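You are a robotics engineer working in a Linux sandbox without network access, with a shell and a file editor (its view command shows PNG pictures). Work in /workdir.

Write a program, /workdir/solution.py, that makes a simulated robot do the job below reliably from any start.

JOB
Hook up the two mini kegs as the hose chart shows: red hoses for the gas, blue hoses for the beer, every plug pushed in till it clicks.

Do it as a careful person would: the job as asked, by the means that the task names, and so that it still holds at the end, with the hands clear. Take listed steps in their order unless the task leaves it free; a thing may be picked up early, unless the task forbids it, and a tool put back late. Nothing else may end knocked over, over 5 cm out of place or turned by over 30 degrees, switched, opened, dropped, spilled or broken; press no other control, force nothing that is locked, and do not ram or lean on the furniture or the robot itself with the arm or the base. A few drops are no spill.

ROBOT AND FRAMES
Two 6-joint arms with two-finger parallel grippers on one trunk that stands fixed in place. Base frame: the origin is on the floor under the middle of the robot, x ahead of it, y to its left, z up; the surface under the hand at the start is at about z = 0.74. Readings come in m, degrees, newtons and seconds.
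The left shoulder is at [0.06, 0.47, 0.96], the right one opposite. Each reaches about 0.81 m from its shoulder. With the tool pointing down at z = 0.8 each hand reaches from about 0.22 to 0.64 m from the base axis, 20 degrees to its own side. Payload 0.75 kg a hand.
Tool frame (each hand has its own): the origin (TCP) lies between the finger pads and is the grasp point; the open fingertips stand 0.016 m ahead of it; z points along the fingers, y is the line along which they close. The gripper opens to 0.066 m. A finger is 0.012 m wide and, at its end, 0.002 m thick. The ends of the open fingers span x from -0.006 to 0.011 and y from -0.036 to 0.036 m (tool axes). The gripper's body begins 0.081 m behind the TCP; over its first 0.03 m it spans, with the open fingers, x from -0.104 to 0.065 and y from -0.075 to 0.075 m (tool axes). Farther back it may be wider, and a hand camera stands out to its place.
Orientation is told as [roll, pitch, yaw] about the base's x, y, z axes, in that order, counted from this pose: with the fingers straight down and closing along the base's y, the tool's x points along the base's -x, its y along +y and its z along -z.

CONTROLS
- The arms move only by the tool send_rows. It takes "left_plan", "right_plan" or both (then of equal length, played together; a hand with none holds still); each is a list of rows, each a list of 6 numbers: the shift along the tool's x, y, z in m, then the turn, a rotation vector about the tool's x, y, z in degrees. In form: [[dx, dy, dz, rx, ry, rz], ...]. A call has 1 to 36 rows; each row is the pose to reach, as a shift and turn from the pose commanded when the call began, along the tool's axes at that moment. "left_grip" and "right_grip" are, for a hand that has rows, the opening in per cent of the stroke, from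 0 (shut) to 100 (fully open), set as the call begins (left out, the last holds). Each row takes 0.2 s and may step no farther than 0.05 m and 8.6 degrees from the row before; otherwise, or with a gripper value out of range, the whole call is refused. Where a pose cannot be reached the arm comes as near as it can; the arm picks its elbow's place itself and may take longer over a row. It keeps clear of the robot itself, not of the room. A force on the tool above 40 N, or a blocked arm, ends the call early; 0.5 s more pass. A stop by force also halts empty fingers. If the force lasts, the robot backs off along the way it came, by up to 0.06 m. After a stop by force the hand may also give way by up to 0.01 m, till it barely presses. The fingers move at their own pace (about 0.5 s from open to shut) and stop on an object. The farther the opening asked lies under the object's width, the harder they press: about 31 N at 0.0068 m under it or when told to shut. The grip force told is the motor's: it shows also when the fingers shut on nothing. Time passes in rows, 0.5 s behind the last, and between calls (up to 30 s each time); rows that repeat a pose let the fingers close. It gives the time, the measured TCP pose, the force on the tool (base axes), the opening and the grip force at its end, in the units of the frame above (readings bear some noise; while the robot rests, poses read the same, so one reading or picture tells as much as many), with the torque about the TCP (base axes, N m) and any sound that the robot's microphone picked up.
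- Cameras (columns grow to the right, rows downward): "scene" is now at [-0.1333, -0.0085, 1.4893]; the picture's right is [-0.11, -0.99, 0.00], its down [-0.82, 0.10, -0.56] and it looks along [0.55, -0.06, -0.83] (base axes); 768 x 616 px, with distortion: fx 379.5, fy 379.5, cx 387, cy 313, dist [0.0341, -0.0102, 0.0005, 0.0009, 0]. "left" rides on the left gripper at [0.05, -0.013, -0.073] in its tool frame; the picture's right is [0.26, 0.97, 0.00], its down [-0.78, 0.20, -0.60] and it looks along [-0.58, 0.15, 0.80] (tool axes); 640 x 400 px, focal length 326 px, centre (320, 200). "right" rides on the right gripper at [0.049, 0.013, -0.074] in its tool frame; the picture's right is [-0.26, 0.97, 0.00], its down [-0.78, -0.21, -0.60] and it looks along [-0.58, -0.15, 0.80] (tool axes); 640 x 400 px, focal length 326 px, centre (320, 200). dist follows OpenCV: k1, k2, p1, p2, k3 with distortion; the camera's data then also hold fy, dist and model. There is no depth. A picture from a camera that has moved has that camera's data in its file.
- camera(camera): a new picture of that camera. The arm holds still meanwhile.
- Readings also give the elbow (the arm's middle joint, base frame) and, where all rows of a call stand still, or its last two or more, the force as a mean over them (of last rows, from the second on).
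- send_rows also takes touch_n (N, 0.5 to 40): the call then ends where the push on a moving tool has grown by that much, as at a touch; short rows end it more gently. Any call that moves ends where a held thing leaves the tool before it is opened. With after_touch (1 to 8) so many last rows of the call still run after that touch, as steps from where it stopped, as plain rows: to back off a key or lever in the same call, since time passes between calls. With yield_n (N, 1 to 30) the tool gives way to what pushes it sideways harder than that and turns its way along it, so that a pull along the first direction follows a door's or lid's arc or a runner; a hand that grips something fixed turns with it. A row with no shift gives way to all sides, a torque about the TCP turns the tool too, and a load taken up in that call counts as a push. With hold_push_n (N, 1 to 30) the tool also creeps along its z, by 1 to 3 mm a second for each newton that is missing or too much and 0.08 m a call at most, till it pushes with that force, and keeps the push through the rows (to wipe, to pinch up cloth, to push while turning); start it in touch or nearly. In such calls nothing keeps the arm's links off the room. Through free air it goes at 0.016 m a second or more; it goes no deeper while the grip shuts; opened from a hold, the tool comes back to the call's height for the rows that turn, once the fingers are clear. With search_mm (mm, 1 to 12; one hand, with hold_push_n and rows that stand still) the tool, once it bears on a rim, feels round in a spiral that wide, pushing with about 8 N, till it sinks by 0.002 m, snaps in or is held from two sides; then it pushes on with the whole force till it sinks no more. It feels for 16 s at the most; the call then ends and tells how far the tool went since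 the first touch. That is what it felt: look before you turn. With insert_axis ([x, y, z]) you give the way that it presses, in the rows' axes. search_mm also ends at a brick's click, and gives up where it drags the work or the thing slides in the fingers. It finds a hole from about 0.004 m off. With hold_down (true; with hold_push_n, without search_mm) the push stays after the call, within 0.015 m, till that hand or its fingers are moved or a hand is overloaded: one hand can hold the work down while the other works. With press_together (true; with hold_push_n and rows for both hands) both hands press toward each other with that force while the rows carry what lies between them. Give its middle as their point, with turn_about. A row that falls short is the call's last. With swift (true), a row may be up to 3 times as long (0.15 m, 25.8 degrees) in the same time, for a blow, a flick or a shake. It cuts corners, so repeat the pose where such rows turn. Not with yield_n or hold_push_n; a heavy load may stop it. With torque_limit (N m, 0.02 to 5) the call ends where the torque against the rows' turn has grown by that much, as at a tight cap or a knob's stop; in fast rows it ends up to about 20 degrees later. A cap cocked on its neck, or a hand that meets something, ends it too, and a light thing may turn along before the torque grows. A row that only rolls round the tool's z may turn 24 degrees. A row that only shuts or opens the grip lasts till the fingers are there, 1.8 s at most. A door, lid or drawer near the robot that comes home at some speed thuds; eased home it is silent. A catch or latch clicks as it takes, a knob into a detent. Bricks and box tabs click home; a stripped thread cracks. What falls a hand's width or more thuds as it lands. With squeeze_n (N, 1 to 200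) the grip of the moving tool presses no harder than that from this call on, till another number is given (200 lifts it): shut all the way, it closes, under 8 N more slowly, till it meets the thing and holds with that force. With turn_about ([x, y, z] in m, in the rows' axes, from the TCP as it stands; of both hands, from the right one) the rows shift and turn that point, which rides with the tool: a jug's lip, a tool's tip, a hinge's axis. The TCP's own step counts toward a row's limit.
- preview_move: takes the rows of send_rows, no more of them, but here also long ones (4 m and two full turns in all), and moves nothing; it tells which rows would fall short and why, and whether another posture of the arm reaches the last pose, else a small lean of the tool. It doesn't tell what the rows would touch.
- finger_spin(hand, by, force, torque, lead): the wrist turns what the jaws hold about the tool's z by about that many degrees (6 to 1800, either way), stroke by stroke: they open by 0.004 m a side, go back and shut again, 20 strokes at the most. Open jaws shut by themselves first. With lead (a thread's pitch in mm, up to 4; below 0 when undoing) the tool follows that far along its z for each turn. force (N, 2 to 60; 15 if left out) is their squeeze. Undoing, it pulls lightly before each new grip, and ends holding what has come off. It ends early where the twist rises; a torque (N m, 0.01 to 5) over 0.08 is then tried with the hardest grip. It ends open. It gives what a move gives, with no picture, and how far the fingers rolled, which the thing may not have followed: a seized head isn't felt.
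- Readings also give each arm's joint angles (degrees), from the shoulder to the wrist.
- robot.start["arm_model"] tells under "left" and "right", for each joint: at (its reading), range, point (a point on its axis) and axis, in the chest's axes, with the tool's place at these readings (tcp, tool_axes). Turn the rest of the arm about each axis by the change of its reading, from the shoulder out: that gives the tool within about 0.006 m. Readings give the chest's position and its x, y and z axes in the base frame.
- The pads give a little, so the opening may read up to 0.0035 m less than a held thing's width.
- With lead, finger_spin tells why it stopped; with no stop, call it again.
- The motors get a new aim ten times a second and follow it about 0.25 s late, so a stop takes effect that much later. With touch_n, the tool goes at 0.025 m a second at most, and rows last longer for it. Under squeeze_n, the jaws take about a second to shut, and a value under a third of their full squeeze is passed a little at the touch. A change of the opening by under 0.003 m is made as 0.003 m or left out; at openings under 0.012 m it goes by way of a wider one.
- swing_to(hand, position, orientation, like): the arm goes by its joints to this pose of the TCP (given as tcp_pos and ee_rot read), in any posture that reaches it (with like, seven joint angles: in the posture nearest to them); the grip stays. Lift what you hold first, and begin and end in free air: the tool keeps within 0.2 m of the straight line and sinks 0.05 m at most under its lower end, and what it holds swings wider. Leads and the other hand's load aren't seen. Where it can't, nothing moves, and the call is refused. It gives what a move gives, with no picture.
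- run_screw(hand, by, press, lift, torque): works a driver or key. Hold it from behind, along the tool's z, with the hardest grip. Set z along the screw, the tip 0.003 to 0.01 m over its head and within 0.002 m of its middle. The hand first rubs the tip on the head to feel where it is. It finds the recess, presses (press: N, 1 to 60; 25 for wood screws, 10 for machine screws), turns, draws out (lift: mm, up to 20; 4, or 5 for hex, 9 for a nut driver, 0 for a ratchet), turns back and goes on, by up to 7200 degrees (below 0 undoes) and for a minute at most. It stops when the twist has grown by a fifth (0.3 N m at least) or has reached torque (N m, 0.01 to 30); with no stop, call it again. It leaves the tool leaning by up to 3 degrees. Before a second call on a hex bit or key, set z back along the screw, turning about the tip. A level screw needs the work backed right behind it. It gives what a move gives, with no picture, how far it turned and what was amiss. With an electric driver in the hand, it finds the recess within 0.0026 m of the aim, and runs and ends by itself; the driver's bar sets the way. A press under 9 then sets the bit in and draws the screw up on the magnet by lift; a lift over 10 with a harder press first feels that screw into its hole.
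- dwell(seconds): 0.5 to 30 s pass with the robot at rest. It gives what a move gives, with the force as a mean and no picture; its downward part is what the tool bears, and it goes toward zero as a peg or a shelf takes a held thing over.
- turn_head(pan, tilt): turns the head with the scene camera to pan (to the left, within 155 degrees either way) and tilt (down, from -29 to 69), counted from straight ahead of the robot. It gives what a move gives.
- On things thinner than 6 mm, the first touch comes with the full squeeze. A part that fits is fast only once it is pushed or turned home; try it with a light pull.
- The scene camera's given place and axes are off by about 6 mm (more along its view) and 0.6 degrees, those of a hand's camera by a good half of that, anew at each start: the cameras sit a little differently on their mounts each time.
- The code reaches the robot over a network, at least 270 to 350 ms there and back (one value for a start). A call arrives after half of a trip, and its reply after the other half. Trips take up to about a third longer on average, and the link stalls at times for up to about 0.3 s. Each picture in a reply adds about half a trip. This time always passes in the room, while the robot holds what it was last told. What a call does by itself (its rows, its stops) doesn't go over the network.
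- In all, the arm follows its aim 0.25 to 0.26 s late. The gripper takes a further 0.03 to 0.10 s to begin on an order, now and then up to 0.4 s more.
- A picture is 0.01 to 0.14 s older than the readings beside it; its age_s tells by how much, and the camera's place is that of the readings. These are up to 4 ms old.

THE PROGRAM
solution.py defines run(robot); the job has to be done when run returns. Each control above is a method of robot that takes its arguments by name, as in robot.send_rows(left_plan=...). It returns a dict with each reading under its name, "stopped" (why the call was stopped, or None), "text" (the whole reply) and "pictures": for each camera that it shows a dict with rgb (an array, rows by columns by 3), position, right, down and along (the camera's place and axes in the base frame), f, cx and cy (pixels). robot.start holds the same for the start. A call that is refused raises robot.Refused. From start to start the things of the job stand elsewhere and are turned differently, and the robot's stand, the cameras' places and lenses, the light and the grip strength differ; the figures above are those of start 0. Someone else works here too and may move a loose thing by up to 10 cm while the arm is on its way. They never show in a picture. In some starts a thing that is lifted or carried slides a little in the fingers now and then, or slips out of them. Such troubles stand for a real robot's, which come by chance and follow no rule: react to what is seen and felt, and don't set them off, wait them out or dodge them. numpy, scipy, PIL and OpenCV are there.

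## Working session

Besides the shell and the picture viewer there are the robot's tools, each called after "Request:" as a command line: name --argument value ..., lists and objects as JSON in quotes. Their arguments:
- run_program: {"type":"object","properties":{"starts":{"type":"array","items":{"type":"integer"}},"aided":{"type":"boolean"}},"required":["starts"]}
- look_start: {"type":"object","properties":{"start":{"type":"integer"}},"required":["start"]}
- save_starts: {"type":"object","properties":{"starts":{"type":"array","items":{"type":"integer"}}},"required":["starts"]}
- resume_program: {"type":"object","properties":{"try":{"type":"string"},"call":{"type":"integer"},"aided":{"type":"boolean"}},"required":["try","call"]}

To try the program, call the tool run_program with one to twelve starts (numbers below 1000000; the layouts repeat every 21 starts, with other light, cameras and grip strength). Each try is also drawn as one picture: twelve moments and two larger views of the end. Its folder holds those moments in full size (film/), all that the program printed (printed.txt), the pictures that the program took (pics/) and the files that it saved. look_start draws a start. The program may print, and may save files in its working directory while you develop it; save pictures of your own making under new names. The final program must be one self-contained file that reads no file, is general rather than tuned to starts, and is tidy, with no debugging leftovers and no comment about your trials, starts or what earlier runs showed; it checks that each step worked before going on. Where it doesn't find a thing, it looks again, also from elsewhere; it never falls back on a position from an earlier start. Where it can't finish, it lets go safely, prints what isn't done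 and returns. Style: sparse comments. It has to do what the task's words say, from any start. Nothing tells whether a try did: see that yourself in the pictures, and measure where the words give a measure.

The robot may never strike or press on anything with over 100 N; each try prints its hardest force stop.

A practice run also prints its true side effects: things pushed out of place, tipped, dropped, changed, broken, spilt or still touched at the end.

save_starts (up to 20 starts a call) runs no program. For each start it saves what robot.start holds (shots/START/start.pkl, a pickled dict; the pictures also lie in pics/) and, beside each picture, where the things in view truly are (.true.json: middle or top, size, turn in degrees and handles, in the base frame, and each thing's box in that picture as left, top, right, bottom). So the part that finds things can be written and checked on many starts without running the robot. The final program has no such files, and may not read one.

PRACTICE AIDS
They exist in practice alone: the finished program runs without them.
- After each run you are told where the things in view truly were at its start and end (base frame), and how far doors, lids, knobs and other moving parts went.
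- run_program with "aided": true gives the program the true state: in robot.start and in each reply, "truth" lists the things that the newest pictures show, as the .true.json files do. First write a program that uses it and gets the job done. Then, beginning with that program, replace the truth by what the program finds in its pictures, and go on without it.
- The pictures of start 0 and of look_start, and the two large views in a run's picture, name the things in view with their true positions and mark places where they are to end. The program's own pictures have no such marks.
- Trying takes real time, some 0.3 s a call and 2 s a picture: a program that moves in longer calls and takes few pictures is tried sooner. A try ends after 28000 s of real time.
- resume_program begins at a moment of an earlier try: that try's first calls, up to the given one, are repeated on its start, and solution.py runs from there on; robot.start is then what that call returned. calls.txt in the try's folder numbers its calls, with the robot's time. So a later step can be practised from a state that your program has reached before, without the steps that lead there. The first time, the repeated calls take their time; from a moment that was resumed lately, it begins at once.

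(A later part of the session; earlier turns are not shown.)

```bash
cd /workdir/dev; cat p_view.py p_scene.py
```

```text
# ---------------------------------------------------------------- pictures

class View:
    """A picture with its camera, and maps of how red and how blue each pixel is."""

    def __init__(self, pic, mount=(0, 0, 0)):
        self.rgb = np.asarray(pic['rgb'], np.float32)
        self.R = Rotation.from_matrix(np.column_stack([pic['right'], pic['down'], pic['along']])).as_matrix()
        self.pos = pic['position'] + self.R @ mount
        self.f = float(pic['f'])
        self.K = np.array([[self.f, 0, pic['cx']], [0, pic.get('fy', self.f), pic['cy']], [0, 0, 1.0]])
        self.K[:2, 2] -= 0.5
        self.dist = np.array(pic.get('dist', np.zeros(5)), float)
        self.smooth = cv2.GaussianBlur(self.rgb, (0, 0), 0.7)
        self.colour = {colour: tint(self.smooth, colour) for colour in ('red', 'blue')}

    def project(self, points):
        c = (np.asarray(points, float) - self.pos) @ self.R
        z = np.maximum(c[..., 2], 1e-3)
        x, y = c[..., 0] / z, c[..., 1] / z
        if self.dist.any():
            k1, k2, p1, p2, k3 = self.dist[:5]
            r2 = np.minimum(x * x + y * y, 3.0)
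            g = 1 + r2 * (k1 + r2 * (k2 + r2 * k3))
            x, y = (x * g + 2 * p1 * x * y + p2 * (r2 + 2 * x * x), y * g + 2 * p2 * x * y + p1 * (r2 + 2 * y * y))
        return np.stack([self.K[0, 0] * x + self.K[0, 2], self.K[1, 1] * y + self.K[1, 2]], -1)

    def rays(self, uv):
        uv = np.asarray(uv, float)
        n = cv2.undistortPoints(uv.reshape(-1, 1, 2), self.K, self.dist).reshape(uv.shape)
        return unit(np.concatenate([n, np.ones(n.shape[:-1] + (1,))], -1) @ self.R.T)

    def at_height(self, uv, z):
        d = self.rays(uv)
        return self.pos + d * ((z - self.pos[2]) / d[..., 2])[..., None]

    def depth(self, points):
        return (np.asarray(points) - self.pos) @ self.R[:, 2]

    def shows(self, uv, margin=0):
        h, w = self.rgb.shape[:2]
        return ((uv >= margin) & (uv <= np.array([w, h]) - 1 - margin)).all(-1)


def tint(rgb, colour):
    """How surely pixels have the hoses' red or blue, from 0 to 1."""
    r, g, b = rgb[..., 0], rgb[..., 1], rgb[..., 2]
    if colour == 'red':
        strength = (r - g - 1.2 * np.abs(g - b)) / (r + g + 20)
    else:
        strength = np.minimum(b - r, 2.2 * (b - g)) / (b + r + 20)
    return np.clip((strength - 0.08) / 0.24, 0, 1)


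def sample(image, uv):
    flat = np.asarray(uv, np.float32).reshape(-1, 2)
    parts = [cv2.remap(image, flat[None, i:i + 30000], None, cv2.INTER_LINEAR, borderMode=cv2.BORDER_REPLICATE)[0]
             for i in range(0, len(flat), 30000)]
    return np.concatenate(parts).reshape(uv.shape[:-1] + image.shape[2:])


def edge_profiles(view, colour, uv, normal, coloured, reach):
    """How clear an edge is (0 to 1) at each half pixel along each normal, and where exactly it lies."""
    t = np.arange(-reach - 2.5, reach + 2.51, 0.5)
    line = uv[:, None] + t[None, :, None] * normal[:, None]
    tangent = (normal[:, ::-1] * [1, -1])[:, None]
    rgb = sum(sample(view.smooth, line + k * tangent) for k in (-1, 0, 1)) / 3
    i = np.arange(5, len(t) - 5)
    slope = norm(rgb[:, 2:] - rgb[:, :-2])
    before, here, after = slope[:, i - 2], slope[:, i - 1], slope[:, i]
    peak = (here >= before) & (here > after)
    place = t[i] + 0.25 * (after - before) / np.where(peak, 2 * here - before - after + 1e-6, np.inf)
    clear = 1 - np.exp(-(here / (3 + 0.04 * norm(rgb[:, i]))) ** 2)
    s = tint(rgb, colour)
    drop = (s[:, i - 5] + s[:, i - 3] - s[:, i + 3] - s[:, i + 5]) / 2
    clear = clear * np.where(coloured[:, None], np.clip(2 * drop, 0, 1), 1)
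    return place, clear * peak * view.shows(line[:, i], 1)


def fit_outline(view, colour, outline, centre, axis, sd_axis, reach, prior=None):
    """Moves a model with a centre and an axis till its outline lies on the picture's edges."""
    prior = axis if prior is None else prior
    stiff = np.r_[np.full(3, 1 / 0.01), np.full(2, 1 / np.radians(sd_axis)), 1 / 0.1] ** 2
    swell = score = 0.0
    for reach in (reach, reach, max(2, reach // 2), 2, 2):
        if view.depth(centre) < 0.04:
            return Part(centre, axis, 0.0)
        points, tangents, outward, coloured = outline(view, centre, axis)
        uv = view.project(points)
        normal = unit(view.project(points + 1e-5 * tangents) - uv)[:, ::-1] * [1, -1]
        normal *= np.sign(np.sum(normal * (view.project(points + 1e-5 * outward) - uv), 1))[:, None]
        place, clear = edge_profiles(view, colour, uv, normal, coloured, reach)
        a, b = across(axis)
        arm = points - centre
        moves = [np.broadcast_to(e, arm.shape) for e in np.eye(3)] + [np.cross(a, arm), np.cross(b, arm)]
        J = [np.sum((view.project(points + 1e-5 * m) - uv) * normal, 1) / 1e-5 for m in moves]
        J = np.column_stack(J + [coloured])
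        back = np.cross(axis, prior)
        pull = stiff * np.r_[0, 0, 0, back @ a, back @ b, -swell]
        place = place - swell * coloured[:, None]
        x = np.zeros(6)
        for share in (1, 0.7, 0.5, 0.35, 0.25, 0.2):
            width = share * reach
            miss = place - (J @ x)[:, None]
            near = clear * np.exp(-0.5 * (miss / width) ** 2)
            near *= np.where(coloured, 1, min(1, 0.8 / width))[:, None] / (near.sum(1, keepdims=True) + 0.2) / width
            x = np.linalg.solve(J.T @ (J * near.sum(1)[:, None]) + np.diag(stiff), J.T @ (near * place).sum(1) + pull)
        centre, axis, swell = centre + x[:3], rot(x[3] * a + x[4] * b) @ axis, swell + x[5]
        match = (clear * np.exp(-0.5 * (miss / 0.7) ** 2)).max(1)
        score = match.mean() * min(1, 2 * match[coloured].mean())
    return Part(centre, axis, float(score))


# A plug's profile: (place along the axis from the middle of its coloured body towards the tip, radius).
PROFILE = 0.001 * np.array([(28, 0), (28, 2.6), (27, 3.75), (14.5, 3.75), (14.5, 7.9), (13, 9), (7, 9), (3.5, 8.4),
                            (0, 8.4), (-3.5, 9), (-11.85, 9), (-14.8, 5.9), (-20.8, 5), (-20.8, 0)])
BODY = (np.arange(13) >= 3) & (np.arange(13) <= 10)
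RIMS = np.array([1, 2, 3, 4, 5, 10, 11, 12])
SIDES = {2: 9, 5: 6, 7: 2, 9: 7, 10: 3, 11: 4}
TIP = PROFILE[0, 0]
RING_RADII = 0.011, 0.0055


def plug_outline(view, centre, axis, held=False):
    """Visible points on a plug's outline and colour borders, with tangents and outward directions."""
    eye = view.pos - centre
    e1 = unit(eye - (eye @ axis) * axis)
    frame = np.array([axis, e1, np.cross(axis, e1)])
    eye = frame @ eye
    run = unit(np.diff(PROFILE, axis=0))
    normals = run[:, ::-1] * [1, -1]

    def spun(flat, phi):
        return np.stack([flat[..., 0] + 0 * phi, flat[..., 1] * np.cos(phi), flat[..., 1] * np.sin(phi)], -1)

    rim = np.concatenate([np.full(int(PROFILE[k, 1] * 4400), k) for k in RIMS])
    phi = np.concatenate([(np.arange(n) + 0.5) * 2 * np.pi / n for n in np.bincount(rim)[RIMS]])
    points = spun(PROFILE[rim], phi)
    front, rear = [np.sum(spun(normals[k], phi) * (eye - points), 1) > 0 for k in (rim - 1, rim)]
    border = BODY[rim - 1] != BODY[rim]
    keep = np.where(border, front & rear, front != rear) | (front & rear & (rim == 4))
    forward = np.where(border, BODY[rim], rear)
    coloured = (BODY[rim] | border) & ~((rim <= 5) & (eye[0] > PROFILE[4, 0]))
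    parts = [[v[keep] for v in (points, spun(np.array([0, 1.0]), phi + np.pi / 2),
                                spun(np.where(forward[:, None], -run[rim], run[rim - 1]), phi), coloured)]]
    face = np.repeat(list(SIDES), list(SIDES.values()))
    share = np.concatenate([(np.arange(n) + 0.5) / n for n in SIDES.values()])[:, None]
    flat = PROFILE[face] * (1 - share) + PROFILE[face + 1] * share
    cos = (np.sum(normals[face] * flat, 1) - normals[face, 0] * eye[0]) / (normals[face, 1] * max(eye[1], 1e-4))
    keep = (np.abs(cos) < 0.98) & ~(held & BODY[face] & (flat[:, 0] > -0.005))
    for sign in (1, -1):
        phi = sign * np.arccos(np.clip(cos, -1, 1))
        parts.append([v[keep] for v in (spun(flat, phi), spun(run[face], phi), spun(normals[face], phi), BODY[face])])
    points, tangents, outward, coloured = [np.concatenate(v) for v in zip(*parts)]
    sight = points[:, None] + unit(eye - points)[:, None] * np.arange(0.001, 0.04, 0.0015)[:, None]
    inside = np.interp(-sight[..., 0], -PROFILE[:, 0], PROFILE[:, 1]) - 0.0003 > norm(sight[..., 1:])
    seen = ~inside.any(1)
    return centre + points[seen] @ frame, tangents[seen] @ frame, outward[seen] @ frame, coloured[seen]


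def held_outline(view, centre, axis):
    return plug_outline(view, centre, axis, held=True)


def fit_held(view, colour, centre, axis, hinge):
    """The plug between the fingers, which may have pivoted about their closing line."""
    ray = unit(centre - view.pos)
    starts = [(centre + ray * far, rot(hinge * turn) @ axis) for turn in (0, -0.15, 0.15) for far in (0, -0.003, 0.003)]
    fits = [fit_outline(view, colour, held_outline, *start, 15, 5, axis) for start in starts]
    for enough, turns in ((0.7, (0, -0.3, 0.3, -0.6, 0.6)), (0.55, (-0.9, 0.9, -1.2, 1.2))):
        if max(fit.score for fit in fits) < enough:
            for turn, slide, far in itertools.product(turns, (0, -0.005, 0.005, -0.01, 0.01), (-0.003, 0.003)):
                turned = rot(hinge * turn) @ axis
                fits.append(fit_outline(view, colour, held_outline, centre + slide * turned + ray * far, turned, 15, 7))
    return max(fits, key=lambda fit: fit.score)


def ring_outline(view, centre, axis):
    a, b = across(axis)
    phi = np.r_[np.arange(64) / 64, np.arange(24) / 24][:, None] * 2 * np.pi
    out = np.cos(phi) * a + np.sin(phi) * b
    radius, sign = np.repeat([RING_RADII, (1, -1)], (64, 24), 1)[..., None]
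    return centre + radius * out, np.cross(axis, out), sign * out, np.ones(len(out), bool)


def grid_points(view, centre, radius, step, depths):
    """Places round a guess: across the line of sight on a grid, along it at shares of the distance."""
    ray = centre - view.pos
    a, b = across(unit(ray))
    t = np.arange(-radius, radius + 1e-9, step)
    u, v = [w.ravel() for w in np.meshgrid(t, t)]
    near = np.hypot(u, v) <= radius
    plane = ray + u[near, None] * a + v[near, None] * b
    return view.pos + np.concatenate([plane * share for share in depths])


def best_apart(view, places, scores, count, least, apart):
    """Indices of the best-scoring places that lie apart in the picture."""
    uv, scores, found = view.project(places), scores.copy(), []
    while len(found) < count and scores.max() > least:
        found.append(scores.argmax())
        scores[norm(uv - uv[found[-1]]) < apart * view.f / view.depth(places[found[-1]])] = -9
    return found


def template_score(view, colour, places, parts):
    """Weighted sum over parts (weight, offsets) of the colour found at each place plus the offsets."""
    uv = view.project(places)
    middle = places.mean(0)
    scale = (view.depth(middle) / view.depth(places))[:, None, None]
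    total = 0
    for weight, offsets in parts:
        shift = view.project(middle + offsets) - view.project(middle)
        total = total + weight * sample(view.colour[colour], uv[:, None] + scale * shift).mean(1)
    return total * view.shows(uv)


def find_rings(view, colour, guess, axis, radius):
    """Socket rings near a guess, as (centre, axis, score)."""
    a, b = across(axis)
    phi = np.arange(16)[:, None] * np.pi / 8
    circle = np.cos(phi) * a + np.sin(phi) * b
    parts = [(1, 0.0083 * circle), (-0.8, 0.0135 * circle), (-0.5, 0.0025 * circle[::4])]
    spread = min(0.3, radius / norm(guess - view.pos))
    places = grid_points(view, guess, radius, 0.001 + radius / 100, 1 + spread * np.linspace(-1, 1, 5))
    scores = template_score(view, colour, places, parts)
    return [fit_outline(view, colour, ring_outline, places[i], axis, 4, 4)
            for i in best_apart(view, places, scores, 7, 0.2, 0.008)]


def plug_template(ray, axis):
    side = unit(np.cross(axis, ray))
    along = np.cross(ray, side)
    sin, cos = axis @ along, abs(axis @ ray)
    half = 0.0135 * sin + 0.0075 * cos

    def at(s, t):
        return np.array([a * along + b * side for a in s for b in t])

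    return [(1, at(np.linspace(-0.7, 0.7, 4) * half, (-0.0062, 0.0062))),
            (-0.7, at(np.linspace(-0.7, 0.7, 3) * half, (-0.0115, 0.0115))),
            (-0.3, at((half + 0.004,), (-0.006, 0, 0.006))),
            (-0.3, at((-0.0175 * sin - 0.005 * cos,), (-0.003, 0.003))),
            (0.2, at((-0.026 * sin - 0.005 * cos, -0.032 * sin - 0.005 * cos), (0,)))]


def find_plugs(view, colour, guess, axis, radius, sd_axis):
    """Plugs near a guess, as (centre, axis, score). The axis points to the tip."""
    ray = unit(guess - view.pos)
    spread = min(0.3, radius / norm(guess - view.pos))
    places = grid_points(view, guess, radius, 0.002, 1 + spread * np.linspace(-1, 1, 5))
    places = places[sample(cv2.blur(view.colour[colour], (9, 9)), view.project(places)) > 0.3]
    if not len(places):
        return []
    turns = np.radians(np.arange(-min(2 * sd_axis, 165), min(2 * sd_axis, 180) + 1, 15))
    axes = [rot(ray * t) @ axis for t in turns - turns[np.abs(turns).argmin()]]
    scores = np.array([template_score(view, colour, places, plug_template(ray, a)) for a in axes])
    tips = (0, -0.4, 0.4, -0.8, 0.8)[:1 + 2 * (sd_axis > 12) + 2 * (sd_axis > 24)]
    reach = max(3, int(0.0028 * view.f / view.depth(guess)))

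    def best_fit(starts):
        return max((fit_outline(view, colour, plug_outline, *start, sd_axis, reach) for start in starts),
                   key=lambda fit: fit.score)

    found = []
    for i in best_apart(view, places, scores.max(0), 3 + 2 * (radius > 0.05), 0.25, 0.012):
        a = axes[scores[:, i].argmax()]
        side = unit(np.cross(a, ray))
        fit = best_fit((places[i], rot(side * t) @ a) for t in tips)
        if fit.score < 0.7 and len(found) <= 2 * (radius > 0.05):
            # A hose that lies against a plug makes it look wider and nearer.
            place = view.pos + unit(places[i] - view.pos) * norm(guess - view.pos)
            fit = best_fit([fit[:2]] + [(place + s * side + t * a, rot(ray * turn) @ a) for turn in (-0.2, 0, 0.2)
                                        for s in (-0.006, -0.003, 0, 0.003, 0.006) for t in (-0.004, 0, 0.004)])
        found.append(fit)
    return found


# A finger's outline near its end, in tool axes from the middle of its inner face: outer edge, end, inner edge.
FINGER_EDGES = 0.001 * np.array([[(12, 12.5, -6), (7.9, 1.9, 16)], [(7.9, 0, 16), (-2, 0, 16)],
                                 [(-2, 0, 16), (-9.8, 2.1, -6)]])


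def fit_mount(view, p, R, width):
    """How far a hand's camera sits from its given place (in its own axes), told by the fingers, and the score."""
    share = np.arange(0.05, 1, 0.1)[:, None]
    points = np.vstack([a + share * (b - a) for a, b in FINGER_EDGES]) + [0, width / 2, 0]
    tangents = np.repeat(FINGER_EDGES[:, 1] - FINGER_EDGES[:, 0], len(share), 0)
    points = p + np.vstack([points, points * [1, -1, 1]]) @ R.T
    tangents = np.vstack([tangents, tangents * [-1, 1, -1]]) @ R.T
    outward = unit(view.project(points + 0.01 * tangents) - view.project(points))[:, ::-1] * [-1, 1]
    light, best = np.log(view.smooth.max(-1) + 10), np.zeros(3)
    for step, n, reach in ((0.0012, 11, 3), (0.0004, 4, 1.5), (0.00013, 4, 0.8)):
        shifts = best + np.mgrid[-n:n + 1, -n:n + 1, -n:n + 1].reshape(3, -1).T * step * [1, 1, 2]
        uv = view.project(points - (shifts @ view.R.T)[:, None])
        scores = np.tanh(2 * (sample(light, uv + reach * outward) - sample(light, uv - reach * outward))).mean(1)
        best = shifts[scores.argmax()]
    return best, scores.max()


# ---------------------------------------------------------------- the bench, from the head

def circle(radius, count):
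    phi = np.arange(count) * 2 * np.pi / count
    return radius * np.column_stack([np.cos(phi), np.sin(phi), 0 * phi])


def level_grid(xs, ys, z, step):
    x, y = np.meshgrid(np.arange(*xs, step), np.arange(*ys, step), indexing='ij')
    return np.stack([x, y, np.full(x.shape, z)], -1)


def patch_score(view, colour, places, parts):
    return sum(weight * sample(view.colour[colour], view.project(places[..., None, :] + offsets)).mean(-1)
               for weight, offsets in parts)


def ring_score(view, colour, places):
    round_about = np.vstack([circle(0.018, 8)[[0, 1, 2, 6, 7]], circle(0.026, 4)[:1]])
    return patch_score(view, colour, places, [(1, circle(0.0068, 8)), (-1, round_about)])


def find_kegs(view, inlet, tap):
    """The (gas, beer) sockets and scores of the two kegs between the splitter and the taps, the pale ale first."""
    grid = level_grid((inlet[0] - 0.16, inlet[0] + 0.1), (tap[1] + 0.04, inlet[1] - 0.13), KEG_TOP, 0.003)
    label = [(1, np.array([[0, y, z] for y in (-0.012, 0, 0.012) for z in (-0.006, -0.016)]))]
    maps = {}
    for colour in ('red', 'blue'):
        maps[colour] = ring_score(view, colour, grid), patch_score(view, colour, grid, label)
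    yaws = np.radians(np.arange(-60, 61, 5))
    scores = np.zeros((len(yaws),) + grid.shape[:2])
    for score, yaw in zip(scores, yaws):
        for colour, side in (('red', 1), ('blue', -1)):
            for image, place in zip(maps[colour], ([0, side * KEG_SPAN, 0], [-0.016, side * 0.024, 0])):
                shift = -(rot(UP * yaw) @ place)[:2] / 0.003
                score += np.sqrt(np.clip(ndimage.shift(image, shift, order=1), 0, 1) + 0.02) / 4
    scores -= 0.06 * yaws[:, None, None] ** 2
    kegs = []
    for _ in range(2):
        k, i, j = np.unravel_index(scores.argmax(), scores.shape)
        half = rot(UP * yaws[k]) @ [0, KEG_SPAN, 0]
        kegs.append((grid[i, j] + half, grid[i, j] - half, scores[k, i, j]))
        scores[:, np.abs(grid[..., 1] - grid[i, j, 1]) < 0.1] = -1

    def yellow(keg):
        wall = (keg[0] + keg[1]) / 2 + circle(0.06, 48)[16:33, None] - np.arange(0.09, 0.15, 0.01)[:, None] * UP
        r, g, b = sample(view.smooth, view.project(wall.reshape(-1, 3))).T
        return np.mean((r > g) & (g > 1.8 * b + 10))

    return sorted(kegs, key=yellow, reverse=True)


def find_sockets(view):
    """The ten sockets by name, and the weakest score among the four pieces of equipment and the splitter."""
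    def best_row(colour, grid, offsets):
        scores = np.mean([ring_score(view, colour, grid + offset) for offset in offsets], 0)
        return grid.reshape(-1, 3)[scores.argmax()], scores.max()

    def near(place, radius):
        return level_grid(*[(v - radius, v + radius) for v in place[:2]], place[2], 0.002)

    row = np.array([[0, 0, 0], [0, -0.052, 0], [0, -0.104, 0]])
    regulator, taps = np.array([0, 0.074, 0.077]), np.array([[0.027, -0.56, 0.07], [0.027, -0.64, 0.07]])
    grid = level_grid((0.38, 0.72), (-0.05, 0.6), SPLITTER_TOP, 0.003)
    scores = sum(ndimage.maximum_filter(ring_score(view, colour, grid + offset), size)
                 for colour, offsets, size in (('red', row, 1), ('red', [regulator], 5), ('blue', taps, 7))
                 for offset in offsets)
    inlet, a = best_row('red', near(grid.reshape(-1, 3)[scores.argmax()], 0.01), row)
    outlet, b = best_row('red', near(inlet + regulator, 0.012), row[:1])
    tap, c = best_row('blue', near(inlet + taps[0], 0.025), taps - taps[0])
    pale, stout = find_kegs(view, inlet, tap)
    places = [outlet, *(inlet + row), *pale[:2], *stout[:2], *(tap + taps - taps[0])]
    return dict(zip(SOCKETS, places)), (a, b, c, pale[2], stout[2])


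def find_bench_plugs(view, colour, back):
    """Plugs on the bench in front of x = back, best first."""
    grid = level_grid((0.12, back), (-0.75, 0.75), BENCH + 0.01, 0.002)
    thick = cv2.GaussianBlur(sample(view.colour[colour], view.project(grid)), (0, 0), 2.6)
    thick -= cv2.medianBlur((255 * thick).astype(np.uint8), 31) / 255
    white = np.clip((view.smooth.min(-1) / (cv2.blur(view.smooth.max(-1), (9, 9)) + 5) - 0.7) / 0.3, 0, 1)
    found = []
    for peak in grid[(thick == ndimage.maximum_filter(thick, 7)) & (thick > 0.45)]:
        places = peak + level_grid((-0.004, 0.005), (-0.006, 0.007), 0, 0.002).reshape(-1, 3)
        ray = unit(peak - view.pos)
        fits = []
        for heading, dip in itertools.product(circle(1, 36), (0, 0.6)):
            axis = heading * np.cos(dip) - UP * np.sin(dip)
            collar = sample(white, view.project(places - 0.0185 * axis))
            scores = template_score(view, colour, places, plug_template(ray, axis)) + 0.3 * collar - 0.1 * dip
            fits.append(Part(places[scores.argmax()], axis, float(scores.max())))
        found.append(max(fits, key=lambda fit: fit.score))
    found.sort(key=lambda fit: -fit.score)
    ends = np.array([[centre, centre - 0.0185 * axis] for centre, axis, _ in found])
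    return [fit for i, fit in enumerate(found)
            if fit.score > 0.55 and (norm(ends[:i] - ends[i]) > [0.014, 0.009]).all()]


def strands(view, colour):
    """Like the view's colour map, but surer of thin hoses, whose pixels are mixed with the bench's colour."""
    r, g, b = np.moveaxis(view.smooth, -1, 0)
    strength = (r - g) / (r + g + 20) if colour == 'red' else (b - r) / (b + r + 20)
    ground = cv2.medianBlur(np.clip(128 + 128 * strength, 0, 255).astype(np.uint8), 15) / np.float32(128) - 1
    faint = np.clip((strength - np.maximum(ground, -0.1) - 0.08) / 0.24, 0, 1)
    return np.maximum(view.colour[colour], faint * (ground < 0.12))


def stands_on_hose(view, keg):
    """Whether a hose goes in under the keg and comes out again."""
    for colour in view.colour:
        hose = cv2.dilate(strands(view, colour), np.ones((2, 2)))
        for offset, heading in itertools.product(np.arange(0.01, 0.08, 0.002), np.radians(np.arange(-35, 36, 4))):
            middle = keg * [1, 1, 0] + (BENCH + 0.004) * UP - offset * level(heading)
            beside = np.sqrt(max(0.072 ** 2 - offset ** 2, 0.025 ** 2)) + np.arange(0.008, 0.06, 0.006)
            outside, under = [sample(hose, view.project(middle + np.outer(s, level(heading + np.pi / 2)))).mean()
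                              for s in (np.r_[beside, -beside], np.linspace(-0.012, 0.012, 5))]
            if outside - under > 0.53:
                return True
    return False


def gaps_from(view, colour, start, goals):
    """For each goal, how far the smoothest way to it from the start has to leave the hoses of this colour."""
    off = 1 - np.clip(1.7 * strands(view, colour), 0, 1)
    v, u = np.nonzero(ndimage.minimum_filter(off, 17) < 0.5)
    pixels, origin = np.column_stack([u, v]), view.project(start)
    pixels = pixels[norm(pixels - origin) < 260]
    index = np.full(np.add(off.shape, 16), len(pixels))
    index[pixels[:, 1], pixels[:, 0]] = np.arange(len(pixels))
    steps = np.round(8 * circle(1, 48)[:, None, :2]).astype(int)
    behind = index[pixels[:, 1] - steps[..., 1], pixels[:, 0] - steps[..., 0]]
    toll = 0.1 + 2 * sum(sample(off, pixels - share * steps) for share in (0, 0.25, 0.5, 0.75))
    # The arch over the socket may look kinked; over the bench a sharp turn leads onto another hose.
    kink = np.where(view.at_height(pixels, BENCH)[:, 0] > start[0] - 0.02, 2, 50).astype(np.float32)
    cost = np.tile(np.where(norm(pixels - origin) < 6, 0, np.inf).astype(np.float32), (48, 1))
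    for _ in range(45):
        turned = np.minimum(cost, cost.min(0) + kink)
        for turn in (-3, -2, -1, 1, 2, 3):
            turned = np.minimum(turned, np.roll(cost, turn, 0) + 1.5 * turn ** 2)
        turned = np.pad(turned, ((0, 0), (0, 1)), constant_values=np.inf)
        cost = np.minimum(cost, np.take_along_axis(turned, behind, 1) + toll)
    gaps = [np.min(cost.min(0) + 2 * np.maximum(0, norm(pixels - goal) - 3)) for goal in view.project(goals)]
    return np.array(gaps) * view.depth(start) / view.f
```

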